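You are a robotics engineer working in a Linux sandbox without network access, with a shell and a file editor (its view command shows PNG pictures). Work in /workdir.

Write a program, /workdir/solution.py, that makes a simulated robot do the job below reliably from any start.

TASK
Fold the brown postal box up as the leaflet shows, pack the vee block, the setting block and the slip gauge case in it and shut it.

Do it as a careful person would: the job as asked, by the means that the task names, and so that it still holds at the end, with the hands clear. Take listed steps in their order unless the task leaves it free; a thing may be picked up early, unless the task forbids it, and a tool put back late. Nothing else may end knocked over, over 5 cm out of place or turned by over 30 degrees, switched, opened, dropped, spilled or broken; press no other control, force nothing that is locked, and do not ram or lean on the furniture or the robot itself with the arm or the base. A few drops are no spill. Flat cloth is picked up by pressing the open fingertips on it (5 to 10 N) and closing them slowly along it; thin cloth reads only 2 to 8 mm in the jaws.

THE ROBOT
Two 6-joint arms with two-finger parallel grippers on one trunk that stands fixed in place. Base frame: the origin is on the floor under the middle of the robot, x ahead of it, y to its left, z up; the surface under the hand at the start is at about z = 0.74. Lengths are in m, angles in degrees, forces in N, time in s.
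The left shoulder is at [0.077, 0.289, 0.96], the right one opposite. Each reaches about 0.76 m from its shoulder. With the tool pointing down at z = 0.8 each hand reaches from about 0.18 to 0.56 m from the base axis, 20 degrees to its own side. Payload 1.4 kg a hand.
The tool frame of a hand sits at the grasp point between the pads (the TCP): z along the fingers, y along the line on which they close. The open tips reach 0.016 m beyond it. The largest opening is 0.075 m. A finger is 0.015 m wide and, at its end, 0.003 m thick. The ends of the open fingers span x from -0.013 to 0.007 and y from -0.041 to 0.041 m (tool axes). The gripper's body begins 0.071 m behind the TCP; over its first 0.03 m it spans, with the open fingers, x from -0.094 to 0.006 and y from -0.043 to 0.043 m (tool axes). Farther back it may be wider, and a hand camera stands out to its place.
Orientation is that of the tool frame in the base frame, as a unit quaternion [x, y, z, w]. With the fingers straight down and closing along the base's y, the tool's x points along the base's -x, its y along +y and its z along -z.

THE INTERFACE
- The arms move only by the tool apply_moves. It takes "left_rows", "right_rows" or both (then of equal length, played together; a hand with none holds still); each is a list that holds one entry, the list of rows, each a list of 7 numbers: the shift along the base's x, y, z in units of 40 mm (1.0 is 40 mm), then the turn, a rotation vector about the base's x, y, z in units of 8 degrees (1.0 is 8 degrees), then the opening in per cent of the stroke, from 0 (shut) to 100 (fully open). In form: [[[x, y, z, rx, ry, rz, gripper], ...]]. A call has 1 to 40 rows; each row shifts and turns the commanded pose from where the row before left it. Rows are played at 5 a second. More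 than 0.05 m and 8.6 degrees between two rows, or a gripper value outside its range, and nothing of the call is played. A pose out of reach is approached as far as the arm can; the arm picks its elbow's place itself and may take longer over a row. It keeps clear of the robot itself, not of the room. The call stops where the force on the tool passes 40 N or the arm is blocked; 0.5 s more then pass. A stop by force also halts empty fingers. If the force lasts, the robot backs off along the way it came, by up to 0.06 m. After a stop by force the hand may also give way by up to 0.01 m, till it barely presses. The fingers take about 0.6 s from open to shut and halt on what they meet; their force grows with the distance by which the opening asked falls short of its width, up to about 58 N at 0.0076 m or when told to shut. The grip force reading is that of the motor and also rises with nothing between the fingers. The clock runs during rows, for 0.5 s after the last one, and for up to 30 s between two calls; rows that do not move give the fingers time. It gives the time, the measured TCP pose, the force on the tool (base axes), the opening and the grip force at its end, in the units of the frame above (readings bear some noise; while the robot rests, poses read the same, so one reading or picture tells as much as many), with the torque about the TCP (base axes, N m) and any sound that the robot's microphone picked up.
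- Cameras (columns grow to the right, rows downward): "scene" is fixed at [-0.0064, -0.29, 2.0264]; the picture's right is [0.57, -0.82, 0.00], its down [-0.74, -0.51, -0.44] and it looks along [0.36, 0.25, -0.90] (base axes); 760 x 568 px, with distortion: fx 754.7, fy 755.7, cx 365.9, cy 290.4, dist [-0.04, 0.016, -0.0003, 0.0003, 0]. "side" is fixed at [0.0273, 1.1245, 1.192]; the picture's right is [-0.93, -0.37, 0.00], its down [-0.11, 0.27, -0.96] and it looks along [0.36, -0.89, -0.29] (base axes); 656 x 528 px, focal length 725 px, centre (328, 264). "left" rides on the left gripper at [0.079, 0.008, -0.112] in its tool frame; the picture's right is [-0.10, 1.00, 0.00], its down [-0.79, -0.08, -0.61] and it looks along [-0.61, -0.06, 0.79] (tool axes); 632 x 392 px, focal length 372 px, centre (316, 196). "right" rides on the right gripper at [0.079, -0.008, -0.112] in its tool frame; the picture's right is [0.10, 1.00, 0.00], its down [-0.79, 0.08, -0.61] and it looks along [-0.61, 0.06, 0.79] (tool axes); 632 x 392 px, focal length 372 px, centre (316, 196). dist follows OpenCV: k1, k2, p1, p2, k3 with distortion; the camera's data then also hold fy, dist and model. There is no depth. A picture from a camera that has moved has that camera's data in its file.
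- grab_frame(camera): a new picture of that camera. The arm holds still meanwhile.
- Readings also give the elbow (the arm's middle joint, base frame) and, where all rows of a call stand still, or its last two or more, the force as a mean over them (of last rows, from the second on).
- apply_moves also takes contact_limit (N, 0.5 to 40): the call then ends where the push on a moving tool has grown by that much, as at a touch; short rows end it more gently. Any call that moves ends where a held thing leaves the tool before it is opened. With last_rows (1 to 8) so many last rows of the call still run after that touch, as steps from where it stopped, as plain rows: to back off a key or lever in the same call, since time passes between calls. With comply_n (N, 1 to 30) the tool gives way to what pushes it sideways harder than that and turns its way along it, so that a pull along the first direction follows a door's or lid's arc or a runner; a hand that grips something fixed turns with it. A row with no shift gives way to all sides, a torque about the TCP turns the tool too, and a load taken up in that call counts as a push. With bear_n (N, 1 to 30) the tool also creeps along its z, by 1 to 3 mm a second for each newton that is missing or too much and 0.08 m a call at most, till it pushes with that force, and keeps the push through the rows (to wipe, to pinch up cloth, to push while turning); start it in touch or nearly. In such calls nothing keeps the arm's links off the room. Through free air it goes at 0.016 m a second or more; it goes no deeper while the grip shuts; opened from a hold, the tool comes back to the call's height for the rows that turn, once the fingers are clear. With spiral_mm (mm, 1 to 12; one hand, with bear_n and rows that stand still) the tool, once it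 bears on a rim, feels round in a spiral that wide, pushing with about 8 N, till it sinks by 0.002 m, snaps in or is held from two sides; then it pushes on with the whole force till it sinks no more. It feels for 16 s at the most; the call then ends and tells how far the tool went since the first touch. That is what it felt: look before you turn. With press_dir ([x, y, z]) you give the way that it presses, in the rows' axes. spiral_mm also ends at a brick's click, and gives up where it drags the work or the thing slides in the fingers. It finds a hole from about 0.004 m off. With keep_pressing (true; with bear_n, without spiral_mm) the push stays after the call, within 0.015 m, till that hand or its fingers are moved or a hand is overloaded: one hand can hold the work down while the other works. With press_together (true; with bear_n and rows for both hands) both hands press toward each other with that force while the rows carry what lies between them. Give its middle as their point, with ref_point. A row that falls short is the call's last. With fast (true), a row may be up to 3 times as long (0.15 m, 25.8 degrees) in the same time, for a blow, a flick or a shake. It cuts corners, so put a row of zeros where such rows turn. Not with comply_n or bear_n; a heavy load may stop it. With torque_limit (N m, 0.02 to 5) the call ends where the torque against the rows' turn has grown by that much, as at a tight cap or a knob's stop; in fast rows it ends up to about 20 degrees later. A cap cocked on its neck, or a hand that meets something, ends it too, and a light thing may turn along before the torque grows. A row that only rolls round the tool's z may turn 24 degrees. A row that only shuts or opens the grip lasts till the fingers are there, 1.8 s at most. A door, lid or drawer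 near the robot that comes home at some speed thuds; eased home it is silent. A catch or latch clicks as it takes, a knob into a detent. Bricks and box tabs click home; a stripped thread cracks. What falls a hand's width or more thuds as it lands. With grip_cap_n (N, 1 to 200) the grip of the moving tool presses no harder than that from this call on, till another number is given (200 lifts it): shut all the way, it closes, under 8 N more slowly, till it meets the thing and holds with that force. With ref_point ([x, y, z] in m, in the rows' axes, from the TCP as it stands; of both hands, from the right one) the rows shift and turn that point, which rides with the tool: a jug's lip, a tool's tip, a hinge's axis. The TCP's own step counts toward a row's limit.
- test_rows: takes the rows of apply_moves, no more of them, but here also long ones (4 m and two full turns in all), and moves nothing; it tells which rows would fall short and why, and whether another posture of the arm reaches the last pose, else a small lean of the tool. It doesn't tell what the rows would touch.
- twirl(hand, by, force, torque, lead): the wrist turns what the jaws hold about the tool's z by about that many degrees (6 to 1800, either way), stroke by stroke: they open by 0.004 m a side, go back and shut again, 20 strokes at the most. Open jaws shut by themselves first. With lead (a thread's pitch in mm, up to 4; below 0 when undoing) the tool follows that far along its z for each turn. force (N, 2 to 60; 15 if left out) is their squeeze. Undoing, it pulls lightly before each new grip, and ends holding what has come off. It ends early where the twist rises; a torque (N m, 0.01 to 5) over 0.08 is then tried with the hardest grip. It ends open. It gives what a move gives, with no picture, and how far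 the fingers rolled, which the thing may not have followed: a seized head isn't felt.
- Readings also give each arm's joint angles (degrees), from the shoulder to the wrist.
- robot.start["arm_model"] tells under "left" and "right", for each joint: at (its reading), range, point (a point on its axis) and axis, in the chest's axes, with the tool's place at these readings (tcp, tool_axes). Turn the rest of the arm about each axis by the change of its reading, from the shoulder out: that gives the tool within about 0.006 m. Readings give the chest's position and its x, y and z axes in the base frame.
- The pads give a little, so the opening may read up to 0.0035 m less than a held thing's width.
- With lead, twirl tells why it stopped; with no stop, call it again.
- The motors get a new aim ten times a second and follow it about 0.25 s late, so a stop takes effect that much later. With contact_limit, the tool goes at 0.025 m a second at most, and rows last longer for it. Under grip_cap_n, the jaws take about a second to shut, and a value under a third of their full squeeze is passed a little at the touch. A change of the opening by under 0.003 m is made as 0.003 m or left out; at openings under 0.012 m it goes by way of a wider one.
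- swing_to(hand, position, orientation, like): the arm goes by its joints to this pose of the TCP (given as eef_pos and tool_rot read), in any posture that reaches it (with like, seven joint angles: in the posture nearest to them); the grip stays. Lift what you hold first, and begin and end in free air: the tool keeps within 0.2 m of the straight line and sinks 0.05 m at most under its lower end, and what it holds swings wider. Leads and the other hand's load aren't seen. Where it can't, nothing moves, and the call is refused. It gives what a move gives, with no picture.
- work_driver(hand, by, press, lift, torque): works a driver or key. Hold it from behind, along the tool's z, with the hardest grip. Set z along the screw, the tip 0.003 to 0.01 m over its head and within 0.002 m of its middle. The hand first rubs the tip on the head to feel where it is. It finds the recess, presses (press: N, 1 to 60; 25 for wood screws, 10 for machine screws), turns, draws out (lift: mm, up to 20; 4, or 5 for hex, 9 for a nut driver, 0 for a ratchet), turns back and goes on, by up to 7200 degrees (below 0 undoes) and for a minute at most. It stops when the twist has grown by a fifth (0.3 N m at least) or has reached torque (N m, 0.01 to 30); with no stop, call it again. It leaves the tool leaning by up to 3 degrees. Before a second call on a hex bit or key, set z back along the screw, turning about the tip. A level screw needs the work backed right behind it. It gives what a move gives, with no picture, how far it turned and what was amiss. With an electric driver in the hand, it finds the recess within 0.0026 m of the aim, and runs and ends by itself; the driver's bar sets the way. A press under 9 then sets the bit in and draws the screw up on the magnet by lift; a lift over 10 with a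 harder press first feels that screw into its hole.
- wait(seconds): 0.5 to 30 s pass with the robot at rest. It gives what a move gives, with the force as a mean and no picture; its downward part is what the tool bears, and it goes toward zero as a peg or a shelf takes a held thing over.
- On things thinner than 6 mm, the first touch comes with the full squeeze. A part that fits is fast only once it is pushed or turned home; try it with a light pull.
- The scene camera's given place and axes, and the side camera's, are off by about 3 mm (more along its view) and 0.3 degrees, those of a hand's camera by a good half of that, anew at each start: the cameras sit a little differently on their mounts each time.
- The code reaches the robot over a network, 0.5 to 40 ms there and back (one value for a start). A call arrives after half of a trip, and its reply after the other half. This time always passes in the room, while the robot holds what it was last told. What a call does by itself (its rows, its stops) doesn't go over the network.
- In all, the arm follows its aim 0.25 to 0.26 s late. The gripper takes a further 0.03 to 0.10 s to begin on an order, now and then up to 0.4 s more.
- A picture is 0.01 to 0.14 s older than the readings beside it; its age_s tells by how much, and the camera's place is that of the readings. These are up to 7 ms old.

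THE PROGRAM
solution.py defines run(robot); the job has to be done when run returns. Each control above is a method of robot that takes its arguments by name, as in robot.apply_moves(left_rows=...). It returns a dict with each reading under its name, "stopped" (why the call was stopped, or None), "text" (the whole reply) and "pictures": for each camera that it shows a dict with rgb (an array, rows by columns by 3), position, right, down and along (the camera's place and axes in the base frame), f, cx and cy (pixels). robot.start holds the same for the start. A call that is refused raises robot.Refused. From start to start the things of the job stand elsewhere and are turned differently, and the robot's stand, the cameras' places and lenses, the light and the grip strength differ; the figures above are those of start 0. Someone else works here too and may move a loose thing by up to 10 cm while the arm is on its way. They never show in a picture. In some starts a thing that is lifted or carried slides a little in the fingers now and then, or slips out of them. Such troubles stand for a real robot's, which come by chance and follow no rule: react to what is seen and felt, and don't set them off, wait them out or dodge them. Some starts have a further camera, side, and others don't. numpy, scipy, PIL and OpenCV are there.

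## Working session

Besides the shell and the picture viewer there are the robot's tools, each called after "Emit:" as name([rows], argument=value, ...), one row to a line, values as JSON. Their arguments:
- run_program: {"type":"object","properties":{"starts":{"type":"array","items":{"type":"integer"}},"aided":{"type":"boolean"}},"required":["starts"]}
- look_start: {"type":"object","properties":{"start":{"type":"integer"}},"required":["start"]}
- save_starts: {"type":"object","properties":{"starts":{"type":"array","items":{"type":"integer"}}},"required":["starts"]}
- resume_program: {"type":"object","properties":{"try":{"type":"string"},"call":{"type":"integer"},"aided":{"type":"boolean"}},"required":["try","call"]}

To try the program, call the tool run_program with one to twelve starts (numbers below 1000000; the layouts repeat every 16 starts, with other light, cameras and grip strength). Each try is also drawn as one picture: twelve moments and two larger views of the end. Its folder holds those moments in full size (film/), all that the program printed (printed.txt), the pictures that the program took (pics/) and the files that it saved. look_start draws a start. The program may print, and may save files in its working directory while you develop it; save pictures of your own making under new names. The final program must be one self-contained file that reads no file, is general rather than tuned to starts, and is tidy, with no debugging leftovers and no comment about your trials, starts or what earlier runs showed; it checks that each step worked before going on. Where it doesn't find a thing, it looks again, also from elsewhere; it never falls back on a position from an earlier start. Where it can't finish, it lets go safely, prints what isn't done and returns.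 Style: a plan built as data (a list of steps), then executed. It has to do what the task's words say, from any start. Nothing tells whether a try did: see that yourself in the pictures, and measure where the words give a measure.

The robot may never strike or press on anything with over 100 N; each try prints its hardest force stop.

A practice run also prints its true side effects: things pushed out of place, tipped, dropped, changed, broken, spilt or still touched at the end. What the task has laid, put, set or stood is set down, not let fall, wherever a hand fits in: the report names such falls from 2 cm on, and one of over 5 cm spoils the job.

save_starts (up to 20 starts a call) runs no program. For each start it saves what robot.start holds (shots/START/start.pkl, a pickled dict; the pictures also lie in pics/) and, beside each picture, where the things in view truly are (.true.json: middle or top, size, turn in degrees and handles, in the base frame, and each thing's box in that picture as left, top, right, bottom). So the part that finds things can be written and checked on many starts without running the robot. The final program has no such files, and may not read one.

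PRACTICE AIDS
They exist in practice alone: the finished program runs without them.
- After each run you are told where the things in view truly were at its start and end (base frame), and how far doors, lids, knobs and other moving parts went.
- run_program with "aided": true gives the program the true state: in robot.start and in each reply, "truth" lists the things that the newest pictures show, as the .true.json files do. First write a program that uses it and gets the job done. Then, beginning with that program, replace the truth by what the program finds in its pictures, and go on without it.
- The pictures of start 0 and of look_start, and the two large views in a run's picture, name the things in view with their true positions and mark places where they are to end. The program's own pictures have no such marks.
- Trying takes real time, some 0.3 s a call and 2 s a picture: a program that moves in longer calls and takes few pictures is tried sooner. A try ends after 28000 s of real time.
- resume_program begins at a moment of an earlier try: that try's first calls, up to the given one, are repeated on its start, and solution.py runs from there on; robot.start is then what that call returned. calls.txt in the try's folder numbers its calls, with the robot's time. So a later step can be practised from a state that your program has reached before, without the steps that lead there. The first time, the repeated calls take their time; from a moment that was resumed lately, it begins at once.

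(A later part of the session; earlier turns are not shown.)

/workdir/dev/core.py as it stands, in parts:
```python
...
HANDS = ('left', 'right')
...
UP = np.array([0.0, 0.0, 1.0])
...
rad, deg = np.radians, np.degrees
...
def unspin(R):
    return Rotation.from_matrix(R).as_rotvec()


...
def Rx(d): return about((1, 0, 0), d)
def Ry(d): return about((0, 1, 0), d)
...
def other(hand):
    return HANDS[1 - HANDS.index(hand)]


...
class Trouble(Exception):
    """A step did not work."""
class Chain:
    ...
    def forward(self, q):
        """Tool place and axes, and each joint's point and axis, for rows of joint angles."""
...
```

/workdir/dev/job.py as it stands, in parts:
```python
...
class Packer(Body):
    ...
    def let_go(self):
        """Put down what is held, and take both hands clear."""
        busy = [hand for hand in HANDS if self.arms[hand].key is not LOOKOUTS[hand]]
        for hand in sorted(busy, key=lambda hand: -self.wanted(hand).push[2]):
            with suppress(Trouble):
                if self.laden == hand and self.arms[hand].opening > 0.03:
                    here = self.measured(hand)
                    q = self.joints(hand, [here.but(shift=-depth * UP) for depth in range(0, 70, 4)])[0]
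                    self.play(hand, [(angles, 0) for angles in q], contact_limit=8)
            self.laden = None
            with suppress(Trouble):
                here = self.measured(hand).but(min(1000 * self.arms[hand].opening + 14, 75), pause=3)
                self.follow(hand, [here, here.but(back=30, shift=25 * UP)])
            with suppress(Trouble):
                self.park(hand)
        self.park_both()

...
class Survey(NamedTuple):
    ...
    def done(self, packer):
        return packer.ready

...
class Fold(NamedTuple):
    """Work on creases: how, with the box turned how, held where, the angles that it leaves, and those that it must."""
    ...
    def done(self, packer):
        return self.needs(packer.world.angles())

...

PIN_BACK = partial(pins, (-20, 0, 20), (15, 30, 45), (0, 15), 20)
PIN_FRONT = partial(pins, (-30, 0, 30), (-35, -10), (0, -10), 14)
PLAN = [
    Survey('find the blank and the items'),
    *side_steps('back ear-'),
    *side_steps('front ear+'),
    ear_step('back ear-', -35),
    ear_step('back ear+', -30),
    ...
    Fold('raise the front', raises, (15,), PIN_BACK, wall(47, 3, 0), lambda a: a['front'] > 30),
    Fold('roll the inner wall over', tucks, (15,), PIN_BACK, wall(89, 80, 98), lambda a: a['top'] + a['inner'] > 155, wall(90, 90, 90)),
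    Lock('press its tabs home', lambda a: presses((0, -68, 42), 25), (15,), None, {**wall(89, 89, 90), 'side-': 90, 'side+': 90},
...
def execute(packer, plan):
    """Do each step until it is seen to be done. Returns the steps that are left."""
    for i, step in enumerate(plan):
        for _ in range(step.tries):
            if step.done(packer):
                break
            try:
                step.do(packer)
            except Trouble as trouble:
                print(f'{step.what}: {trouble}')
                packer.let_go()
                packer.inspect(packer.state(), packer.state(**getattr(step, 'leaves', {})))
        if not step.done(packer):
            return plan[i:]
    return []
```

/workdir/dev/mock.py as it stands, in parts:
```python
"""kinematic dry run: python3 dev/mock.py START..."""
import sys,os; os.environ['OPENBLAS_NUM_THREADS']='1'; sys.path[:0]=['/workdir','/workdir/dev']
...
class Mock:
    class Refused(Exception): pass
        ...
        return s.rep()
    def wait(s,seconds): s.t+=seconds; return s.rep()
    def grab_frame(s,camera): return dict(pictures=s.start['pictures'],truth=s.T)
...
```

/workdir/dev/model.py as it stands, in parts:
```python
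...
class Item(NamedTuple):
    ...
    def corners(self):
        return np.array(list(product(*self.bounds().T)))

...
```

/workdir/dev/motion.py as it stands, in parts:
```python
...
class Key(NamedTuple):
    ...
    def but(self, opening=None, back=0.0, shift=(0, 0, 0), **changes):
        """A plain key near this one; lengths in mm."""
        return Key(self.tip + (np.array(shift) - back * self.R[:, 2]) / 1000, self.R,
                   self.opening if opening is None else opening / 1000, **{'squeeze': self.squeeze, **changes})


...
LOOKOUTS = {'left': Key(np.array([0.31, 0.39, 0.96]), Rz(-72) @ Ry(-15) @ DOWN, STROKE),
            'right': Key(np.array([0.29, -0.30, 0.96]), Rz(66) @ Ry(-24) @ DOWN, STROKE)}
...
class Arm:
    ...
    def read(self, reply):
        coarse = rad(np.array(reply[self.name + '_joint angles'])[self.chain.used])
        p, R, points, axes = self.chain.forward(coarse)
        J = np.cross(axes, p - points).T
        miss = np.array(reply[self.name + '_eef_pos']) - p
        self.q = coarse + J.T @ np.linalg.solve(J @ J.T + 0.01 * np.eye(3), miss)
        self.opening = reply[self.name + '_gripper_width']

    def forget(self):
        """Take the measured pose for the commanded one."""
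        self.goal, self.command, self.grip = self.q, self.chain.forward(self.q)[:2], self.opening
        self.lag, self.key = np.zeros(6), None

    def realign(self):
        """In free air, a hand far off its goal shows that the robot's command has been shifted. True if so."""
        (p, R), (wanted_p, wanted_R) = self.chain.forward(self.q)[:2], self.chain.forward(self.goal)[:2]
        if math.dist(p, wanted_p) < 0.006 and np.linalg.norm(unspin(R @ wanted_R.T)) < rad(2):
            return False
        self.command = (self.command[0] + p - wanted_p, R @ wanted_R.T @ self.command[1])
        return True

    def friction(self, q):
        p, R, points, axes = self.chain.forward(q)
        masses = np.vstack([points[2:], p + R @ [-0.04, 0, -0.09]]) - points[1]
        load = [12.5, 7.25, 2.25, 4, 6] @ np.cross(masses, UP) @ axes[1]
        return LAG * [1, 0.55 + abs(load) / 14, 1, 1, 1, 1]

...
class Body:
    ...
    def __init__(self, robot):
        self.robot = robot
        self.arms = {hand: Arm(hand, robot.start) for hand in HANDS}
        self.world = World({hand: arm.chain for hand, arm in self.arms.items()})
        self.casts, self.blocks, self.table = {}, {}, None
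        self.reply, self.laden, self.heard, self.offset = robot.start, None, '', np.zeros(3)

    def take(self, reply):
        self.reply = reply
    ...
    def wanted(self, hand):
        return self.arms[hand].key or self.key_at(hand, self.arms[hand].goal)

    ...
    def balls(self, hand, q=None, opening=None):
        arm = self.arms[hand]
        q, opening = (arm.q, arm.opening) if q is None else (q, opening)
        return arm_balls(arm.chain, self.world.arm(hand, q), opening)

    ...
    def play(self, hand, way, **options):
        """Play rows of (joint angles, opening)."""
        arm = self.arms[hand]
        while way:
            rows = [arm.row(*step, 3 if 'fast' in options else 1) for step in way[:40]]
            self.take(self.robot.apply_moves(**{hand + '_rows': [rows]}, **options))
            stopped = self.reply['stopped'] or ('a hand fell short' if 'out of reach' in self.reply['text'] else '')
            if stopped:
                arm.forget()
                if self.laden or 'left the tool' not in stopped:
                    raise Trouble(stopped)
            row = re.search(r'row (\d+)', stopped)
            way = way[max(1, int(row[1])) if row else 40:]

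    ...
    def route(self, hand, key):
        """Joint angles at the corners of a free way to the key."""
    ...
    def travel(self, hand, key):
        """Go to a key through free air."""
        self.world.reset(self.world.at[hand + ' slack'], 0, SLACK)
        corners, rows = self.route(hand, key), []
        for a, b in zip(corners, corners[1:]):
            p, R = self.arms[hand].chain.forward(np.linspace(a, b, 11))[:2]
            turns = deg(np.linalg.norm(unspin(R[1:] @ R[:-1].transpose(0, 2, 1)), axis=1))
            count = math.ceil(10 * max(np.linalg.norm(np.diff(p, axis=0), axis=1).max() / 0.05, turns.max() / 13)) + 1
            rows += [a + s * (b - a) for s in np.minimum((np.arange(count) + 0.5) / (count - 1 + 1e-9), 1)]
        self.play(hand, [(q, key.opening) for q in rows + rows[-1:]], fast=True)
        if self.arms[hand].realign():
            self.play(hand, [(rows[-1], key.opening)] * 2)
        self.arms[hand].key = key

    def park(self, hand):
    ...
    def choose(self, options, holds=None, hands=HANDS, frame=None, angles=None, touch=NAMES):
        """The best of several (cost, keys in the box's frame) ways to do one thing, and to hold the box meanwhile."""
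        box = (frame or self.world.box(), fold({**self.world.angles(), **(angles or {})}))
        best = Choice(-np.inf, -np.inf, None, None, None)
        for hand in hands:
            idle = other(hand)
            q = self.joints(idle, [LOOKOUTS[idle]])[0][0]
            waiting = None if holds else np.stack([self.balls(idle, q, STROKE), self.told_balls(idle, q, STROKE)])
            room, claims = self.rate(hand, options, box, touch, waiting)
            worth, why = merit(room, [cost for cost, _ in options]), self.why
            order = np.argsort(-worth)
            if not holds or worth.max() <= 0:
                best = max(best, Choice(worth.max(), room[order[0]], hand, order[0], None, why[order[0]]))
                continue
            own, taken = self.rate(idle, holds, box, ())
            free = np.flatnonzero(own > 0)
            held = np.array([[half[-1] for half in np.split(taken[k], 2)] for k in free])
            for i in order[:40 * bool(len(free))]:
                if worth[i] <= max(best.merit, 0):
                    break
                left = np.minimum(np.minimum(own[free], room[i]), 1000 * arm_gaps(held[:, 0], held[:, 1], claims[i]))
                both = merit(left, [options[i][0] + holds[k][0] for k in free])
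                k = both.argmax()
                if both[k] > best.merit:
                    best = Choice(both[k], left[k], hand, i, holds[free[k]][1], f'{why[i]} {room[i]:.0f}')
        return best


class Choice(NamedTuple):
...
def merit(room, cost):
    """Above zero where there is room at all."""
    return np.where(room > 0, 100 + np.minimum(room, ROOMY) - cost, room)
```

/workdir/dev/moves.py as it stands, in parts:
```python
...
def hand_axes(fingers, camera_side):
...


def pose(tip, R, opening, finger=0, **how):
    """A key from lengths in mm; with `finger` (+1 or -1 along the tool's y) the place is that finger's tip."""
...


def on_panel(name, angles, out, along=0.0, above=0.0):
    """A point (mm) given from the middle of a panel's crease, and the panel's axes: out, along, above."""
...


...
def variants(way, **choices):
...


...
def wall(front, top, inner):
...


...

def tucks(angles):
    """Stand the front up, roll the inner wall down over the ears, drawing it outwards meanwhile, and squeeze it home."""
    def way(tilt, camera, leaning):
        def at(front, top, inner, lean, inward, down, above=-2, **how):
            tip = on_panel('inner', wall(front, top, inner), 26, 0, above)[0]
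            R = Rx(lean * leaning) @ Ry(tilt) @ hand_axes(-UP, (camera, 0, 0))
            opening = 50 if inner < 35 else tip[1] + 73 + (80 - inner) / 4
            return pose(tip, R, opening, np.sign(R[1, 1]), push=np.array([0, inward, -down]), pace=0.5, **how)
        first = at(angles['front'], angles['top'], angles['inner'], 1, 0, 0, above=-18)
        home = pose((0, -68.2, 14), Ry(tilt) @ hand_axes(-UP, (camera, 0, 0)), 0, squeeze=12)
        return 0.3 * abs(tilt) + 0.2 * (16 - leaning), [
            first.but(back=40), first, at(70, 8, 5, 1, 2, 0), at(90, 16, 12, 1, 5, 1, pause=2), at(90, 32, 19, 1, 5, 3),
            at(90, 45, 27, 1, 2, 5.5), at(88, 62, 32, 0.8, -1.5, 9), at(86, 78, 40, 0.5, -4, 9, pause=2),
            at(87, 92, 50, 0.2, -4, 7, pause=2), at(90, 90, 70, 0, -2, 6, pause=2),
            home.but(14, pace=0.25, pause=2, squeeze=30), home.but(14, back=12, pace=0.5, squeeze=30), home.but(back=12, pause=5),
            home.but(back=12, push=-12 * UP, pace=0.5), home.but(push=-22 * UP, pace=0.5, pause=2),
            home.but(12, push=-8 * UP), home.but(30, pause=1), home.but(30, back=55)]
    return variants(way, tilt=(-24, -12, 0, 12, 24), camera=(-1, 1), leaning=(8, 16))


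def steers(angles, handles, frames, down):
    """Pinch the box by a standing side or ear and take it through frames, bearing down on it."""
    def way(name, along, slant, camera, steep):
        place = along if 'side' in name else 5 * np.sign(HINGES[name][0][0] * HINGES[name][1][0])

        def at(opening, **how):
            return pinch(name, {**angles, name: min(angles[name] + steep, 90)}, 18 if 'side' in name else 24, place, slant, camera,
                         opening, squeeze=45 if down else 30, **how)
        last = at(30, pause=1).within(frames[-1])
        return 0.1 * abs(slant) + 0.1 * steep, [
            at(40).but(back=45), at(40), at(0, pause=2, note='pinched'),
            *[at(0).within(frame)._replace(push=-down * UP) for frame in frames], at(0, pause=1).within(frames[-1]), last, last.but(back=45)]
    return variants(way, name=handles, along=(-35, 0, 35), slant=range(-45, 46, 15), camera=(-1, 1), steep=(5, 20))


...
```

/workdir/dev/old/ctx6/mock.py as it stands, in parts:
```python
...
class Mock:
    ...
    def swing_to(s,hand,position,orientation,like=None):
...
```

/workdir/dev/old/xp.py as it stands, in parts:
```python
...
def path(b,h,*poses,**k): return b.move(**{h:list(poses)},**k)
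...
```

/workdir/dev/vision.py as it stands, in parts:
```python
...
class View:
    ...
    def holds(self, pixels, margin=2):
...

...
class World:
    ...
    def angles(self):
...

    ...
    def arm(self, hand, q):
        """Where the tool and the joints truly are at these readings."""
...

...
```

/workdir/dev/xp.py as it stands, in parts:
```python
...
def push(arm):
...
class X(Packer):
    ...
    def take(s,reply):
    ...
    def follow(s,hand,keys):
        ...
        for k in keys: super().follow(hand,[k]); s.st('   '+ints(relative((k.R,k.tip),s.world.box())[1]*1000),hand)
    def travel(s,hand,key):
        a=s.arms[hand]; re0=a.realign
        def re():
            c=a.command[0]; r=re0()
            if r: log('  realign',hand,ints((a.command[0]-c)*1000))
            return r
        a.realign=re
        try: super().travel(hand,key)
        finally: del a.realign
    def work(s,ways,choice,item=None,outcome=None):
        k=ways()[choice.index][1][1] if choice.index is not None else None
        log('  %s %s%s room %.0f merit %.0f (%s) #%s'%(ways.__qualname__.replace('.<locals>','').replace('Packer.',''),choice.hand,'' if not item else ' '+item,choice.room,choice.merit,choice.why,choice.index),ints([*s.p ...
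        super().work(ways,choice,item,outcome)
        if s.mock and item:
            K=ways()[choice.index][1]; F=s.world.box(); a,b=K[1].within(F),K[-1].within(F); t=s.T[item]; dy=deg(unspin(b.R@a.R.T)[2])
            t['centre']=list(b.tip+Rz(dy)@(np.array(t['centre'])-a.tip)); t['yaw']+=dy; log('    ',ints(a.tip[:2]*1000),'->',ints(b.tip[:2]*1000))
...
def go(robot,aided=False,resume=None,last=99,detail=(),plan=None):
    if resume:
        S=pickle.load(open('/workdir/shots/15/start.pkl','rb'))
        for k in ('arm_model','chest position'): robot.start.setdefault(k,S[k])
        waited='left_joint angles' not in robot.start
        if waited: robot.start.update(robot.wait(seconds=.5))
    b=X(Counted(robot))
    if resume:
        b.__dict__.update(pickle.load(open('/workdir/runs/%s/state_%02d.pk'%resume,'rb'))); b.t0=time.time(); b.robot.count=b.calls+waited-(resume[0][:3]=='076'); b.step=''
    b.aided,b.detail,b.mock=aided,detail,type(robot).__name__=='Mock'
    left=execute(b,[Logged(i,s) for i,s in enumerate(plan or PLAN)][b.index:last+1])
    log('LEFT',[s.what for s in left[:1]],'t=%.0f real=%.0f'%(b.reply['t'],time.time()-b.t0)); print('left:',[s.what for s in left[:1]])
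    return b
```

```bash
cd /workdir && cp -r dev /tmp/dev_ctx8 && python3 - <<'E'
import re
p='dev/motion.py'; s=open(p).read()
a=s.index("    def realign(self):"); b=s.index("    def friction(self, q):")
s=s[:a]+'''    def astray(self):
        """Whether, in free air, the robot's command may differ from the one reckoned here."""
        (p, R), (wanted_p, wanted_R) = self.chain.forward(self.q)[:2], self.chain.forward(self.goal)[:2]
        return self.unsure or math.dist(p, wanted_p) > 0.01 or np.linalg.norm(unspin(R @ wanted_R.T)) > rad(3)

'''+s[b:]
s=s.replace("        self.lag, self.key = np.zeros(6), None\n","        self.lag, self.key, self.unsure = np.zeros(6), None, True\n")
s=s.replace('''        arm = self.arms[hand]
        while way:
            rows''','''        arm, idle, self.mover = self.arms[hand], self.arms[other(hand)], hand
        while way:
            rows''')
s=s.replace('''            stopped = self.reply['stopped'] or ('a hand fell short' if 'out of reach' in self.reply['text'] else '')
            if stopped:
                arm.forget()
                if self.laden or 'left the tool' not in stopped:
                    raise Trouble(stopped)
            row = re.search(r'row (\\d+)', stopped)
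''','''            stopped, held = self.reply['stopped'] or '', idle.key
            if stopped:
                arm.forget()
                idle.forget()
                if self.laden or 'left the tool' not in stopped:
                    raise Trouble(stopped)
                if held:
                    self.follow(idle.name, [held])
            elif 'out of reach' in self.reply['text']:
                arm.forget()
                raise Trouble(f'the {hand} hand fell short')
            row = re.search(r'row (\\d+)', stopped)
''')
s=s.replace('''        if self.arms[hand].realign():
            self.play(hand, [(rows[-1], key.opening)] * 2)
        self.arms[hand].key = key
''','''        if arm.astray():
            with suppress(self.robot.Refused):
                self.take(self.robot.swing_to(hand=hand, position=arm.command[0].tolist(), like=self.reply[hand + '_joint angles'],
                                              orientation=Rotation.from_matrix(arm.command[1]).as_quat().tolist()))
                arm.unsure = False
        arm.key = key
''')
s=s.replace('''        corners, rows = self.route(hand, key), []
        for a, b in zip(corners, corners[1:]):
            p, R = self.arms[hand].chain''','''        arm, corners, rows = self.arms[hand], self.route(hand, key), []
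        for a, b in zip(corners, corners[1:]):
            p, R = arm.chain''')
s=s.replace('''        self.reply, self.laden, self.heard, self.offset = robot.start, None, '', np.zeros(3)
''','''        self.reply, self.laden, self.heard, self.offset = robot.start, None, '', np.zeros(3)
        self.mover, self.failures = HANDS[0], 0
''')
s=s.replace('''            worth, why = merit(room, [cost for cost, _ in options]), self.why
''','''            worth, why = merit(room, costs), self.why
''')
s=s.replace('''        best = Choice(-np.inf, -np.inf, None, None, None)
        for hand in hands:
            idle = other(hand)
''','''        best, chance = Choice(-np.inf, -np.inf, None, None, None), np.random.default_rng(self.failures)
        for hand in hands:
            idle = other(hand)
            costs = [cost for cost, _ in options] + min(self.failures, 2) * chance.uniform(0, 4, len(options))
''')
s=s.replace("[options[i][0] + holds[k][0] for k in free]","[costs[i] + holds[k][0] for k in free]")
open(p,'w').write(s)

p='dev/job.py'; s=open(p).read()
s=s.replace('''        busy = [hand for hand in HANDS if self.arms[hand].key is not LOOKOUTS[hand]]
        for hand in sorted(busy, key=lambda hand: -self.wanted(hand).push[2]):
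''','''        for hand in [hand for hand in (self.mover, other(self.mover)) if self.arms[hand].key is not LOOKOUTS[hand]]:
''')
s=s.replace('''        for _ in range(step.tries):
            if step.done(packer):
                break
''','''        for packer.failures in range(step.tries):
            if step.done(packer):
                break
''')
s=s.replace("PIN_BACK = partial(pins, (-20, 0, 20), (15, 30, 45), (0, 15), 20)","PIN_BACK = partial(pins, (-20, 0, 20), (15, 30, 45), (0, 25), 16)")
open(p,'w').write(s)

p='dev/moves.py'; s=open(p).read()
a=s.index("def tucks(angles):"); b=s.index("def steers(")
s=s[:a]+'''def tucks(angles):
    """Stand the front up, roll the inner wall down over the ears, drawing it outwards meanwhile, and squeeze it home."""
    front, top, inner = (angles[name] for name in ('front', 'top', 'inner'))
    stages = [(70, top + 8, inner + 5, 1, 2, 3), (90, top + 20, inner + 10, 0.7, 2, 6)] if top > 30 else [
        (70, top + 5, inner + 5, 1, 2, 0), (90, top + 13, inner + 12, 1, 5, 1), (90, top / 3 + 31, 19, 1, 5, 3),
        (90, 45, 27, 1, 2, 5.5), (88, 62, 32, 0.8, -1.5, 9)]
    stages += [(86, 78, 40, 0.5, -4, 9), (87, 92, 50, 0.2, -4, 7), (90, 90, 70, 0, -2, 6)]

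    def way(tilt, camera, leaning):
        def at(front, top, inner, lean, inward, down, above=-2):
            tip = on_panel('inner', wall(front, top, inner), 26, 0, above)[0]
            R = Rx(lean * leaning) @ Ry(tilt) @ hand_axes(-UP, (camera, 0, 0))
            opening = 50 if lean > 0.6 else tip[1] + 73 + (80 - inner) / 4
            return pose(tip, R, opening, np.sign(R[1, 1]), push=np.array([0, inward, -down]), pace=0.5, pause=2)
        first = at(front, top, inner, 1, 0, 0, above=-18)
        home = pose((0, -68.2, 14), Ry(tilt) @ hand_axes(-UP, (camera, 0, 0)), 0, squeeze=12)
        return 0.3 * abs(tilt) + 0.2 * (16 - leaning), [
            first.but(back=40), first, *[at(*stage) for stage in stages],
            home.but(14, pace=0.25, pause=2, squeeze=30), home.but(14, back=12, pace=0.5, squeeze=30), home.but(back=12, pause=5),
            home.but(back=12, push=-12 * UP, pace=0.5), home.but(push=-22 * UP, pace=0.5, pause=2),
            home.but(12, push=-8 * UP), home.but(30, pause=1), home.but(30, back=55)]
    return variants(way, tilt=(-24, -12, 0, 12, 24), camera=(-1, 1), leaning=(8, 16))


'''+s[b:]
open(p,'w').write(s)

p='dev/xp.py'; s=open(p).read()
a=s.index("    def travel(s,hand,key):"); b=s.index("    def work(s,ways")
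s=s[:a]+s[b:]
s=s.replace("b.t0=time.time(); b.robot.count","b.t0=time.time(); [setattr(a,'unsure',True) for a in b.arms.values()]; b.robot.count")
open(p,'w').write(s)
p='dev/mock.py'; s=open(p).read()
s=s.replace("    def wait(s,seconds)","    def swing_to(s,**k): raise s.Refused()\n    def wait(s,seconds)")
s=s.replace("if re.search(r'room (-\\w+|[0-2]) ',l)],","if re.search(r'room (-\\w+|[0-2]) ',l)][:3],")
open(p,'w').write(s)
E
cat > solution.py <<'E'
import sys; sys.path[:0]=['/workdir/dev','/workdir']
from xp import *
def run(robot):
    go(robot, aided=True, resume=('076_start15',15))
E
python3 dev/mock.py 15 | tail -3
```

```text
  Fold.do.ways left room 18 merit 112 (joints) #10 (400,110,-14)
LEFT [] t=737 real=29
```

Emit:
resume_program(try="076_start15", call=242, aided=true)

```text
start 15: the program ran to its end; ended at 654 s after 54 calls; force stops 0; side effects: none; picture: runs/080_start15/film.png
truly, at the start (base frame, m): brown postal box middle [0.428, 0.008, 0.741], turned -45.0 degrees; vee block middle [0.608, -0.138, 0.752], turned -61.0 degrees; brown postal box inside top [0.429, 0.009, 0.743], turned -45.0 degrees; setting block middle [0.703, -0.279, 0.75], turned 60.0 degrees; slip gauge case middle [0.664, -0.053, 0.751], turned 60.0 degrees; brown postal box left side middle [0.357, 0.08, 0.741], turned to 0.0 degrees (shut 90.0, open 0.0); brown postal box left front ear middle [0.292, 0.015, 0.741], turned to 0.0 degrees (shut 90.0, open 0.0); brown postal box inner wall middle [0.332, -0.087, 0.741], turned to -0.0 degrees (shut 90.0, open 0.0); brown postal box right front ear middle [0.434, -0.128, 0.741], turned to 0.0 degrees (shut 90.0, open 0.0); brown postal box left back ear middle [0.422, 0.143,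 0.741], turned to 0.0 degrees (shut 90.0, open 0.0); brown postal box wall top middle [0.348, -0.071, 0.741], turned to -0.0 degrees (shut 90.0, open 0.0); brown postal box front wall middle [0.364, -0.056, 0.741], turned to -0.0 degrees (shut 90.0, open 0.0); brown postal box back wall middle [0.493, 0.072, 0.741], turned to -0.0 degrees (shut 90.0, open 0.0); brown postal box right side middle [0.499, -0.063, 0.741], turned to 0.0 degrees (shut 90.0, open 0.0); brown postal box left lid wing middle [0.491, 0.199, 0.741], turned to 0.0 degrees (shut 90.0, open 0.0); brown postal box lid middle [0.554, 0.132, 0.741], turned to -0.0 degrees (shut 90.0, open 0.0)
truly, at the end (base frame, m): brown postal box middle [0.408, 0.104, 0.742], turned 22.0 degrees; vee block middle [0.608, -0.138, 0.752], turned -61.0 degrees; brown postal box inside top [0.407, 0.105, 0.743], turned 22.0 degrees; setting block middle [0.703, -0.279, 0.75], turned 60.0 degrees; slip gauge case middle [0.664, -0.053, 0.751], turned 60.0 degrees; brown postal box lid flap middle [0.312, 0.342, 0.741], turned to 0.0 degrees (shut 90.0, open 0.0); brown postal box lid middle [0.342, 0.267, 0.742], turned to -0.0 degrees (shut 90.0, open 0.0); brown postal box right lid wing middle [0.426, 0.304, 0.742], turned to 0.0 degrees (shut 90.0, open 0.0); brown postal box left lid wing middle [0.257, 0.236, 0.742], turned to 0.1 degrees (shut 90.0, open 0.0); brown postal box back wall middle [0.374, 0.188, 0.742], turned to 0.0 degrees (shut 90.0, open 0.0); brown postal box right back ear middle [0.437, 0.192, 0.76], turned to 82.8 degrees (shut 90.0, open 0.0); brown postal box left back ear middle [0.327, 0.147, 0.76], turned to 84.8 degrees (shut 90.0, open 0.0); brown postal box right side middle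 [0.483, 0.134, 0.761], turned to 90.9 degrees (shut 90.0, open 0.0); brown postal box left side middle [0.333, 0.073, 0.761], turned to 90.9 degrees (shut 90.0, open 0.0); brown postal box left front ear middle [0.38, 0.018, 0.76], turned to 87.0 degrees (shut 90.0, open 0.0); brown postal box wall top middle [0.444, 0.013, 0.772], turned to 57.2 degrees (shut 90.0, open 0.0)
truly, parts that move: brown postal box left side turns from 90 (shut) to 0 (open) degrees: 0 at the start, 0 to 91.3 on the way, 90.9 at the end; brown postal box left front ear turns from 90 (shut) to 0 (open) degrees: 0 at the start, 0 to 114.7 on the way, 87 at the end; brown postal box inner wall turns from 90 (shut) to 0 (open) degrees: -0 at the start, -0 to 95.4 on the way, 55.9 at the end; brown postal box right front ear turns from 90 (shut) to 0 (open) degrees: 0 at the start, 0 to 111.9 on the way, 87.2 at the end; brown postal box left back ear turns from 90 (shut) to 0 (open) degrees: 0 at the start, 0 to 84.9 on the way, 84.8 at the end; brown postal box wall top turns from 90 (shut) to 0 (open) degrees: -0 at the start, -0 to 97.8 on the way, 57.2 at the end; brown postal box front wall turns from 90 (shut) to 0 (open) degrees: -0 at the start, -0 to 93.2 on the way, 45.2 at the end; brown postal box back wall turns from 90 (shut) to 0 (open) degrees: -0 at the start, -0 to 0.1 on the way, 0 at the end
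left: ['roll the inner wall over']
```

```bash
cd /workdir && cat $(ls -d runs/* | tail -1)/log.txt | cut -c1-200
```

```text
15 roll the inner wall over  t=495.9 call=242 real=0
  Fold.do.ways right room 16 merit 106 (box 28) #5 (406,106,22)
    => i83 box(0,0,0) s-=91 s+=91 fe-=88 fr=52 tp=57 peak 23
15 roll the inner wall over  t=539.0 call=257 real=55
  Fold.do.ways right room 18 merit 103 (box 28) #5 (406,106,22)
    => i87 box(0,-2,0) in=56 peak 23
15 roll the inner wall over  t=577.2 call=270 real=109
  Fold.do.ways right room 17 merit 102 (box 28) #4 (407,104,22)
    => i91 box(1,0,0) peak 22
15 roll the inner wall over  t=615.7 call=283 real=152
  Fold.do.ways right room 17 merit 102 (box 25) #0 (408,104,22)
    => i95 box(0,0,0) fr=45 peak 23
LEFT ['roll the inner wall over'] t=654 real=193
```

```bash
cd /workdir && cat > solution.py <<'E'
import sys; sys.path[:0]=['/workdir/dev','/workdir']
from xp import *
def run(robot):
    P=list(PLAN); P[15]=P[15]._replace(tries=1)
    go(robot, aided=True, resume=('076_start15',15), last=15, detail=('roll',), plan=P)
E
cat runs/051*/printed.txt | cut -c1-200 | tail -30; ls runs/051*
```

```text
start box(0,0,1)+0 t0 s-=81 s+=83 fe-=83 fe+=80 be-=70 be+=68 fr=48
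best tuck right merit 107 box 28 pin 16
  fit left 61 102   corr (1,-0,0)
 pinned l d(-7,5,-2) F(-1,0,-20) g0 box(0,-0,0)+0 t0 
  fit right 31 94   corr (0,-1,-0)
 e r d(-6,-5,6) F(1,-3,-12) g43 box(0,-1,0)-0 t0 s-=83 fe-=100 fe+=102 fr=92 tp=57 in=48
 f r d(-8,-7,-14) F(-0,-4,-3) g34 box(0,-1,0)-0 t0 s-=89 s+=89 fe-=89 fe+=89 fr=88 tp=93 in=66
 g r d(-8,-0,-12) F(0,-3,-2) g24 box(0,-1,0)-0 t0 
 h r d(-7,2,-9) F(1,-1,3) g15 box(0,-1,0)-0 t0 tp=72 in=99
 up r d(-6,3,-20) F(0,-1,7) g15 box(0,-1,0)-0 t0 
 shut r d(-6,0,-20) F(-0,-1,6) g9 box(0,-1,0)-0 t0 fr=90 in=109
 12 r d(-8,-2,-23) F(-1,-1,-4) g9 box(0,-1,0)-0 t0 in=107
 18 r d(-8,-2,-19) F(-1,-1,-12) g9 box(0,-1,0)-0 t0 tp=76 in=104
 24 r d(-11,-4,-15) F(-1,-1,-19) g9 box(0,-1,0)-0 t0 
 ease r d(-7,-2,-10) F(-0,-1,-5) g13 box(0,-1,0)-0 t0 in=101
 done box(0,-1,1)-0 t0 
saved at t 426.2
{'back': 0.0, 'back ear-': 69.6, 'back ear+': 67.6, 'side+': 89.1, 'side-': 89.1, 'top': 77.3, 'inner': 101.4, 'front': 89.4, 'front ear+': 89.5, 'front ear-': 89.5, 'lid': -0.0}
calls.txt
film
film.png
o01left.png
o02right.png
o03scene.png
pics
printed.txt
solution.py
state_426.2.pk
v01.pk
v02.pk
v03.pk
```

Emit:
resume_program(try="076_start15", call=242, aided=true)

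```text
start 15: the program ran to its end; ended at 549 s after 32 calls; force stops 0; side effects: none; picture: runs/081_start15/film.png
truly, at the start (base frame, m): brown postal box middle [0.428, 0.008, 0.741], turned -45.0 degrees; vee block middle [0.608, -0.138, 0.752], turned -61.0 degrees; brown postal box inside top [0.429, 0.009, 0.743], turned -45.0 degrees; setting block middle [0.703, -0.279, 0.75], turned 60.0 degrees; slip gauge case middle [0.664, -0.053, 0.751], turned 60.0 degrees; brown postal box left side middle [0.357, 0.08, 0.741], turned to 0.0 degrees (shut 90.0, open 0.0); brown postal box left front ear middle [0.292, 0.015, 0.741], turned to 0.0 degrees (shut 90.0, open 0.0); brown postal box inner wall middle [0.332, -0.087, 0.741], turned to -0.0 degrees (shut 90.0, open 0.0); brown postal box right front ear middle [0.434, -0.128, 0.741], turned to 0.0 degrees (shut 90.0, open 0.0); brown postal box left back ear middle [0.422, 0.143, 0.741], turned to 0.0 degrees (shut 90.0, open 0.0); brown postal box wall top middle [0.348, -0.071, 0.741], turned to -0.0 degrees (shut 90.0, open 0.0); brown postal box front wall middle [0.364, -0.056, 0.741], turned to -0.0 degrees (shut 90.0, open 0.0); brown postal box back wall middle [0.493, 0.072, 0.741], turned to -0.0 degrees (shut 90.0, open 0.0); brown postal box right side middle [0.499, -0.063, 0.741], turned to 0.0 degrees (shut 90.0, open 0.0); brown postal box left lid wing middle [0.491, 0.199, 0.741], turned to 0.0 degrees (shut 90.0, open 0.0); brown postal box lid middle [0.554, 0.132, 0.741], turned to -0.0 degrees (shut 90.0, open 0.0)
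truly, at the end (base frame, m): brown postal box middle [0.406, 0.106, 0.742], turned 22.0 degrees; vee block middle [0.608, -0.138, 0.752], turned -61.0 degrees; brown postal box inside top [0.406, 0.108, 0.743], turned 22.0 degrees; setting block middle [0.703, -0.279, 0.75], turned 60.0 degrees; slip gauge case middle [0.664, -0.053, 0.751], turned 60.0 degrees; brown postal box lid flap middle [0.309, 0.344, 0.741], turned to 0.0 degrees (shut 90.0, open 0.0); brown postal box lid middle [0.34, 0.269, 0.742], turned to -0.0 degrees (shut 90.0, open 0.0); brown postal box right lid wing middle [0.423, 0.306, 0.742], turned to 0.0 degrees (shut 90.0, open 0.0); brown postal box left lid wing middle [0.254, 0.237, 0.742], turned to 0.1 degrees (shut 90.0, open 0.0); brown postal box back wall middle [0.372, 0.19, 0.742], turned to 0.0 degrees (shut 90.0, open 0.0); brown postal box right back ear middle [0.435, 0.194, 0.76], turned to 82.9 degrees (shut 90.0, open 0.0); brown postal box left back ear middle [0.325, 0.148, 0.76], turned to 84.8 degrees (shut 90.0, open 0.0); brown postal box right side middle [0.481, 0.137, 0.761], turned to 90.8 degrees (shut 90.0, open 0.0); brown postal box left side middle [0.331, 0.075, 0.761], turned to 90.9 degrees (shut 90.0, open 0.0); brown postal box left front ear middle [0.379, 0.02, 0.76], turned to 87.5 degrees (shut 90.0, open 0.0); brown postal box inner wall middle [0.439, 0.027, 0.796], turned to 1.8 degrees (shut 90.0, open 0.0)
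truly, parts that move: brown postal box left side turns from 90 (shut) to 0 (open) degrees: 0 at the start, 0 to 91.5 on the way, 90.9 at the end; brown postal box left front ear turns from 90 (shut) to 0 (open) degrees: 0 at the start, 0 to 123.2 on the way, 87.5 at the end; brown postal box inner wall turns from 90 (shut) to 0 (open) degrees: -0 at the start, -0 to 14.8 on the way, 1.8 at the end; brown postal box right front ear turns from 90 (shut) to 0 (open) degrees: 0 at the start, 0 to 119 on the way, 87.4 at the end; brown postal box left back ear turns from 90 (shut) to 0 (open) degrees: 0 at the start, 0 to 84.9 on the way, 84.8 at the end; brown postal box wall top turns from 90 (shut) to 0 (open) degrees: -0 at the start, -0 to 99.5 on the way, 57.2 at the end; brown postal box front wall turns from 90 (shut) to 0 (open) degrees: -0 at the start, -0 to 93.9 on the way, 53 at the end; brown postal box back wall turns from 90 (shut) to 0 (open) degrees: -0 at the start, -0 to -0 on the way, 0 at the end
left: ['roll the inner wall over']
```

```bash
cd /workdir && cat $(ls -d runs/* | tail -1)/log.txt | cut -c1-200
```

```text
15 roll the inner wall over  t=495.9 call=242 real=0
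  Fold.do.ways right room 16 merit 106 (box 28) #5 (406,106,22)
   (-20,30,7) l d(-7,2,-3) F(1,1,2) g0 box(0,0,0) s-=87 fr=45
   (-20,30,3) l d(-5,5,-2) F(-1,0,-16) g0 box(0,0,0) 
   (-8,-169,71) r d(1,-1,-2) F(0,0,1) g50 box(0,-1,-0) 
   (0,-158,33) r d(-1,-2,-3) F(0,0,1) g50 box(0,-1,-0) 
   (0,-115,63) r d(-2,6,-3) F(0,0,1) g50 box(0,-1,-0) fe-=88 fr=78 tp=3 in=2
   (0,-84,63) r d(-4,3,-5) F(0,3,0) g50 box(0,-1,-0) s-=85 fe-=120 fe+=103 fr=92 tp=16 in=11
   (0,-73,57) r d(-4,1,-3) F(0,4,-2) g50 box(0,-1,-0) s-=81 fe-=123 fe+=119 fr=94 tp=34
   (0,-67,47) r d(-4,-1,-6) F(0,1,-4) g50 box(0,-1,-0) fe-=117 fe+=117 tp=60
   (0,-65,39) r d(-4,-3,0) F(0,-1,-10) g50 box(0,-1,-0) fe-=114 fe+=114 tp=65
   (0,-63,30) r d(-3,-4,9) F(1,-3,-13) g40 box(0,-1,-0) s-=84 s+=84 fr=92 tp=71 in=14
   (0,-64,21) r d(-3,0,14) F(1,-4,-12) g32 box(0,-1,-0) s-=92 s+=92 fe-=106 tp=87
   (0,-65,16) r d(-3,4,19) F(2,-2,-13) g25 box(0,-1,-0) fe-=90 fe+=111 fr=90
   (0,-68,14) r d(-1,6,26) F(3,0,-8) g16 box(0,-1,-0) fe+=90 tp=93 in=6
   (-2,-68,26) r d(1,5,15) F(1,-1,-5) g16 box(0,-1,-0) tp=91
   (-2,-68,26) r d(2,5,18) F(1,0,-5) g0 box(0,-1,-0) fr=86 tp=84 in=4
   (-2,-68,26) r d(0,5,13) F(1,0,-16) g0 box(0,-1,-0) tp=98
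   (0,-68,14) r d(-6,4,16) F(1,1,-27) g0 box(0,-1,-0) 
   (0,-68,14) r d(0,10,26) F(2,0,-16) g12 box(0,-1,-0) 
   (0,-68,14) r d(0,13,29) F(2,0,-9) g30 box(0,-1,-0) fr=78
   (-11,-68,68) r d(-5,4,-6) F(1,-1,2) g30 box(0,-1,-0) fe-=88 fe+=88 fr=57 tp=62 in=2
   (-20,30,7) l d(-1,-1,-0) F(0,1,1) g0 box(0,0,0) fr=53 tp=57
   (-20,30,53) l d(0,-3,1) F(0,1,0) g0 box(0,0,0) 
    => i83 box(0,0,0) s-=91 s+=91 fe-=88 fr=53 tp=57 peak 32
LEFT ['roll the inner wall over'] t=548 real=58
```

```bash
cd /workdir && python3 - <<'E'
p='dev/moves.py'; s=open(p).read()
s=s.replace('''        (70, top + 5, inner + 5, 1, 2, 0), (90, top + 13, inner + 12, 1, 5, 1), (90, top / 3 + 31, 19, 1, 5, 3),
        (90, 45, 27, 1, 2, 5.5), (88, 62, 32, 0.8, -1.5, 9)]''','''        (70, top + 5, inner + 5, 1, 1, 0), (85, top + 13, inner + 12, 1, 3, 1), (85, top / 3 + 33, 15, 1, 2.5, 3.5),
        (85, 55, 15, 1, 0.5, 5.5), (86, 75, 20, 0.8, -1.5, 8)]''')
open(p,'w').write(s)
E
sed -i 's/tries=1/tries=2/' solution.py; cat runs/051*/solution.py | cut -c1-220
```

```text
import sys; sys.path.insert(0,'/workdir/dev')
from xp import *
def run(robot):
    b=resume(robot,'049_start15/state_385.7.pk'); A=b.world.angles; b.st('start')
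    P=pins(list(product((-20,0,20),(15,30,45))),best=(0,15),force=20,lean=22)
    b.do('tuck',tucks(A()),P,angles=wall(90,180)); b.look('scene'); b.save(); print(tangles(b.reply['truth']))
```

Emit:
resume_program(try="076_start15", call=242, aided=true)

```text
start 15: the program ran to its end; ended at 599 s after 64 calls; force stops 1, the hardest at 42 N; side effects: none; picture: runs/082_start15/film.png
truly, at the start (base frame, m): brown postal box middle [0.428, 0.008, 0.741], turned -45.0 degrees; vee block middle [0.608, -0.138, 0.752], turned -61.0 degrees; brown postal box inside top [0.429, 0.009, 0.743], turned -45.0 degrees; setting block middle [0.703, -0.279, 0.75], turned 60.0 degrees; slip gauge case middle [0.664, -0.053, 0.751], turned 60.0 degrees; brown postal box left side middle [0.357, 0.08, 0.741], turned to 0.0 degrees (shut 90.0, open 0.0); brown postal box left front ear middle [0.292, 0.015, 0.741], turned to 0.0 degrees (shut 90.0, open 0.0); brown postal box inner wall middle [0.332, -0.087, 0.741], turned to -0.0 degrees (shut 90.0, open 0.0); brown postal box right front ear middle [0.434, -0.128, 0.741], turned to 0.0 degrees (shut 90.0, open 0.0); brown postal box left back ear middle [0.422, 0.143, 0.741], turned to 0.0 degrees (shut 90.0, open 0.0); brown postal box wall top middle [0.348, -0.071, 0.741], turned to -0.0 degrees (shut 90.0, open 0.0); brown postal box front wall middle [0.364, -0.056, 0.741], turned to -0.0 degrees (shut 90.0, open 0.0); brown postal box back wall middle [0.493, 0.072, 0.741], turned to -0.0 degrees (shut 90.0, open 0.0); brown postal box right side middle [0.499, -0.063, 0.741], turned to 0.0 degrees (shut 90.0, open 0.0); brown postal box left lid wing middle [0.491, 0.199, 0.741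], turned to 0.0 degrees (shut 90.0, open 0.0); brown postal box lid middle [0.554, 0.132, 0.741], turned to -0.0 degrees (shut 90.0, open 0.0)
truly, at the end (base frame, m): brown postal box middle [0.406, 0.108, 0.742], turned 22.0 degrees; vee block middle [0.608, -0.138, 0.752], turned -61.0 degrees; brown postal box inside top [0.405, 0.11, 0.743], turned 22.0 degrees; setting block middle [0.703, -0.279, 0.75], turned 60.0 degrees; slip gauge case middle [0.664, -0.053, 0.751], turned 60.0 degrees; brown postal box lid flap middle [0.309, 0.346, 0.741], turned to 0.0 degrees (shut 90.0, open 0.0); brown postal box lid middle [0.339, 0.271, 0.742], turned to -0.0 degrees (shut 90.0, open 0.0); brown postal box right lid wing middle [0.423, 0.308, 0.742], turned to 0.0 degrees (shut 90.0, open 0.0); brown postal box left lid wing middle [0.254, 0.239, 0.742], turned to 0.1 degrees (shut 90.0, open 0.0); brown postal box back wall middle [0.372, 0.192, 0.742], turned to 0.0 degrees (shut 90.0, open 0.0); brown postal box right back ear middle [0.434, 0.196, 0.76], turned to 82.9 degrees (shut 90.0, open 0.0); brown postal box left back ear middle [0.324, 0.151, 0.76], turned to 84.8 degrees (shut 90.0, open 0.0); brown postal box right side middle [0.481, 0.139, 0.761], turned to 90.9 degrees (shut 90.0, open 0.0); brown postal box left side middle [0.331, 0.077, 0.761], turned to 90.9 degrees (shut 90.0, open 0.0); brown postal box left front ear middle [0.378, 0.022, 0.76], turned to 87.7 degrees (shut 90.0, open 0.0); brown postal box inner wall middle [0.438, 0.029, 0.798], turned to 1.5 degrees (shut 90.0, open 0.0)
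truly, parts that move: brown postal box left side turns from 90 (shut) to 0 (open) degrees: 0 at the start, 0 to 91.4 on the way, 90.9 at the end; brown postal box left front ear turns from 90 (shut) to 0 (open) degrees: 0 at the start, 0 to 133.2 on the way, 87.7 at the end; brown postal box inner wall turns from 90 (shut) to 0 (open) degrees: -0 at the start, -0 to 11.1 on the way, 1.5 at the end; brown postal box right front ear turns from 90 (shut) to 0 (open) degrees: 0 at the start, 0 to 139.8 on the way, 87.7 at the end; brown postal box left back ear turns from 90 (shut) to 0 (open) degrees: 0 at the start, 0 to 84.9 on the way, 84.8 at the end; brown postal box wall top turns from 90 (shut) to 0 (open) degrees: -0 at the start, -0 to 93.5 on the way, 49.7 at the end; brown postal box front wall turns from 90 (shut) to 0 (open) degrees: -0 at the start, -0 to 98.5 on the way, 56.1 at the end; brown postal box back wall turns from 90 (shut) to 0 (open) degrees: -0 at the start, -0 to -0 on the way, 0 at the end
left: ['roll the inner wall over']
```

```bash
cd /workdir && cat $(ls -d runs/* | tail -1)/log.txt | cut -c1-200 | grep -v ' l d'
```

```text
15 roll the inner wall over  t=495.9 call=242 real=0
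  Fold.do.ways right room 16 merit 106 (box 28) #5 (406,106,22)
   (-8,-169,71) r d(-1,0,-3) F(0,0,1) g50 box(0,-1,-0) 
   (0,-158,33) r d(-2,-1,-3) F(0,0,1) g50 box(0,-1,-0) 
   (0,-115,63) r d(-2,0,-5) F(0,1,1) g50 box(0,-1,-0) fe-=87 fr=74 tp=3 in=2
   (0,-90,64) r d(-4,0,-5) F(0,2,0) g50 box(0,-1,-0) fe-=90 fe+=91 fr=91 tp=9 in=6
   (0,-79,59) r d(-4,-5,-2) F(0,3,-4) g50 box(0,-1,-0) fe-=105 fe+=97 tp=15 in=11
   (0,-71,50) r d(-5,-23,-9) F(0,4,-5) g50 box(0,-1,-0) s-=85 fe-=112 fe+=100 tp=8 in=2
   (0,-66,38) r d(-5,-29,3) F(1,3,-12) g50 box(0,-1,-0) 
   (0,-63,30) r d(-21,-43,-29) F(0,1,-3) g40 box(0,-1,-0) fe-=93 fe+=92 tp=12 in=7
   (0,-64,21) r d(-20,-42,-19) F(1,1,-3) g32 box(0,-1,-0) fe-=91
   (0,-65,16) r d(-20,-38,-14) F(1,2,-4) g21 box(0,-1,-0) 
   (0,-68,14) r d(-9,-22,-5) F(1,3,0) g15 box(0,-1,-0) fe-=107 fe+=99 tp=16 in=9
   (-2,-68,26) r d(-5,-16,-2) F(0,2,-0) g15 box(0,-1,-0) tp=14
   (-2,-68,26) r d(-5,-12,-2) F(0,1,0) g0 box(0,-1,-0) fe-=96 fe+=93 tp=11 in=6
   (-2,-68,26) r d(-16,-14,-22) F(0,1,-6) g0 box(0,-1,-0) fe-=98 tp=16 in=9
   (0,-68,14) r d(-19,-14,-12) F(-1,1,-20) g0 box(0,-1,-0) fe-=104 fe+=97
   (0,-68,14) r d(-18,-22,-12) F(1,2,-6) g12 box(0,-1,-0) s-=83 fe-=121 fe+=108 fr=93
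   (0,-68,14) r d(-14,-27,-7) F(1,3,0) g30 box(0,-1,-0) s-=77 fe-=128 fe+=139 fr=96 tp=14 in=7
   (-11,-68,68) r d(-2,-14,-6) F(0,2,1) g30 box(0,-1,-0) fe-=98 fe+=101 fr=92 tp=8 in=3
    => i83 box(0,0,0) s-=76 fr=54 tp=5 peak 24
15 roll the inner wall over  t=547.7 call=274 real=61
  Fold.do.ways right room 15 merit 103 (box 28) #5 (406,106,22)
   (-8,-161,83) r d(0,2,-5) F(0,0,2) g51 box(0,0,0) 
   (0,-150,45) r d(2,0,-4) F(0,0,1) g51 box(0,0,0) 
   (0,-113,63) r d(-2,1,-4) F(0,1,1) g51 box(0,0,0) fe-=85 fr=75
   (0,-88,63) r d(-3,2,-5) F(0,2,0) g51 box(0,0,0) fe-=105 fe+=109 fr=94 tp=12 in=5
   (0,-79,58) r d(-4,-1,-3) F(0,2,-3) g51 box(0,0,0) fe-=117 fe+=126 fr=96 tp=17 in=9
   (0,-71,50) r d(-3,-7,-2) F(0,1,-6) g51 box(0,0,0) s-=74 fe-=128 fe+=139 fr=98 tp=25 in=11
   (0,-66,38) r d(-3,-6,1) F(1,-1,-9) g51 box(0,0,0) s+=76 fe-=130 tp=57
   (0,-63,30) r d(-3,-7,10) F(1,-3,-13) g42 box(0,0,0) fe+=134 tp=61
   (0,-64,21) r d(-2,-2,21) F(3,-3,-15) g32 box(0,0,0) s-=78 fe-=132 tp=66
   (0,-65,16) r d(-2,3,26) F(3,-1,-15) g22 box(0,0,0) s-=80 s+=80 fr=96 tp=69
   (0,-68,14) r d(-1,11,30) F(3,0,-10) g13 box(0,0,0) fe+=132 tp=71 in=9
   (-2,-68,26) r d(1,12,19) F(1,-1,-6) g14 box(0,0,0) 
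   (-2,-68,26) r d(1,14,21) F(2,-1,-6) g0 box(0,0,0) fe-=114 fe+=114 fr=88 tp=75 in=7
   (-2,-68,26) r d(0,16,15) F(1,-1,-16) g0 box(0,0,0) s-=84 s+=84 fe-=121 fe+=121 fr=92
   (0,-68,14) r d(-6,15,18) F(1,0,-28) g0 box(0,0,0) tp=78
  TEXT stopped in row 2 (right hand): the force on the tool passed its limit at 42 N (the readings are from after the stop); the commanded pose is now the measured one
roll the inner wall over: stopped in row 2 (right hand): the force on the tool passed its limit at 42 N (the readings are from after the stop); the commanded pose is now the measured one
   (-2,-47,42) r d(0,2,1) F(0,0,-0) g24 box(0,0,0) s-=91 s+=91 fe-=89 fe+=89 fr=82 tp=94
   (-8,-49,96) r d(-5,-3,-14) F(-1,0,4) g24 box(0,0,0) fr=57 tp=50 in=2
    => i87 box(1,2,0) s-=91 s+=91 fe-=88 tp=50 peak 32
LEFT ['roll the inner wall over'] t=598 real=115
```

```bash
cd /workdir && python3 - <<'E'
p='dev/moves.py'; s=open(p).read()
a=s.index("def tucks(angles):"); b=s.index("def steers(")
s=s[:a]+'''def strokes(angles, stages, ending):
    """Lead the inner wall with one finger through stages of (front, top, inner, lean, force inwards, force down)."""
    def way(tilt, camera, leaning):
        upright = Ry(tilt) @ hand_axes(-UP, (camera, 0, 0))

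        def at(front, top, inner, lean=1, inward=0, down=0, above=-2):
            tip, R = on_panel('inner', wall(front, top, inner), 26, 0, above)[0], Rx(lean * leaning) @ upright
            opening = 50 if lean > 0.6 else tip[1] + 73 + (80 - inner) / 4
            return pose(tip, R, opening, np.sign(R[1, 1]), push=np.array([0, inward, -down]), pace=0.5, pause=1)
        first = at(angles['front'], angles['top'], angles['inner'], above=-18)
        return 0.3 * abs(tilt) + 0.2 * (16 - leaning), [first.but(back=40), first, *[at(*stage) for stage in stages], *ending(at, upright)]
    return variants(way, tilt=(-24, -12, 0, 12, 24), camera=(-1, 1), leaning=(8, 16))


def bends(angles):
    """Stand the front up and bend its top over onto the ears."""
    return strokes(angles, [(70, 8, 5, 1, 2, 0), (90, 16, 12, 1, 5, 1), (90, 32, 19, 1, 5, 3), (90, 45, 27, 1, 2, 5.5),
                            (88, 80, 20, 0.8, -1.5, 9), (88, 90, 25, 0.8, -2, 14), (88, 90, 25, 0.8, -2, 14), (80, 75, 10, 1, 0, 2)],
                   lambda at, R: [at(60, 57, 2, above=-20), at(60, 57, 2, above=-20).but(back=40)])


def tucks(angles):
    """Roll the inner wall down over the ears, drawing it outwards meanwhile, and squeeze it home."""
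    def ending(at, R):
        home = pose((0, -68.2, 14), R, 0, squeeze=12)
        return [home.but(14, pace=0.25, pause=2, squeeze=30), home.but(14, back=12, pace=0.5, squeeze=30), home.but(back=12, pause=5),
                home.but(back=12, push=-12 * UP, pace=0.5), home.but(push=-22 * UP, pace=0.5, pause=2),
                home.but(12, push=-8 * UP), home.but(30, pause=1), home.but(30, back=55)]
    top, inner = angles['top'], angles['inner']
    return strokes(angles, [(70, top + 8, inner + 5, 1, 2, 3), (90, top + 20, inner + 10, 0.7, 2, 6), (86, 78, 40, 0.5, -4, 9),
                            (87, 92, 50, 0.2, -4, 7), (90, 90, 70, 0, -2, 6)], ending)


'''+s[b:]
open(p,'w').write(s)
p='dev/job.py'; s=open(p).read()
s=s.replace("    Fold('roll the inner wall over'","    Fold('bend its top over', bends, (15,), PIN_BACK, wall(53, 55, 5), lambda a: a['top'] + a['inner'] > 40, wall(90, 90, 90)),\n    Fold('roll the inner wall over'")
open(p,'w').write(s)
E
cat > solution.py <<'E'
import sys; sys.path[:0]=['/workdir/dev','/workdir']
from xp import *
def run(robot):
    P=list(PLAN); P[16]=P[16]._replace(tries=1)
    go(robot, aided=True, resume=('076_start15',15), last=16, detail=('roll','its top'), plan=P)
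E
```

```text
(no output)
```

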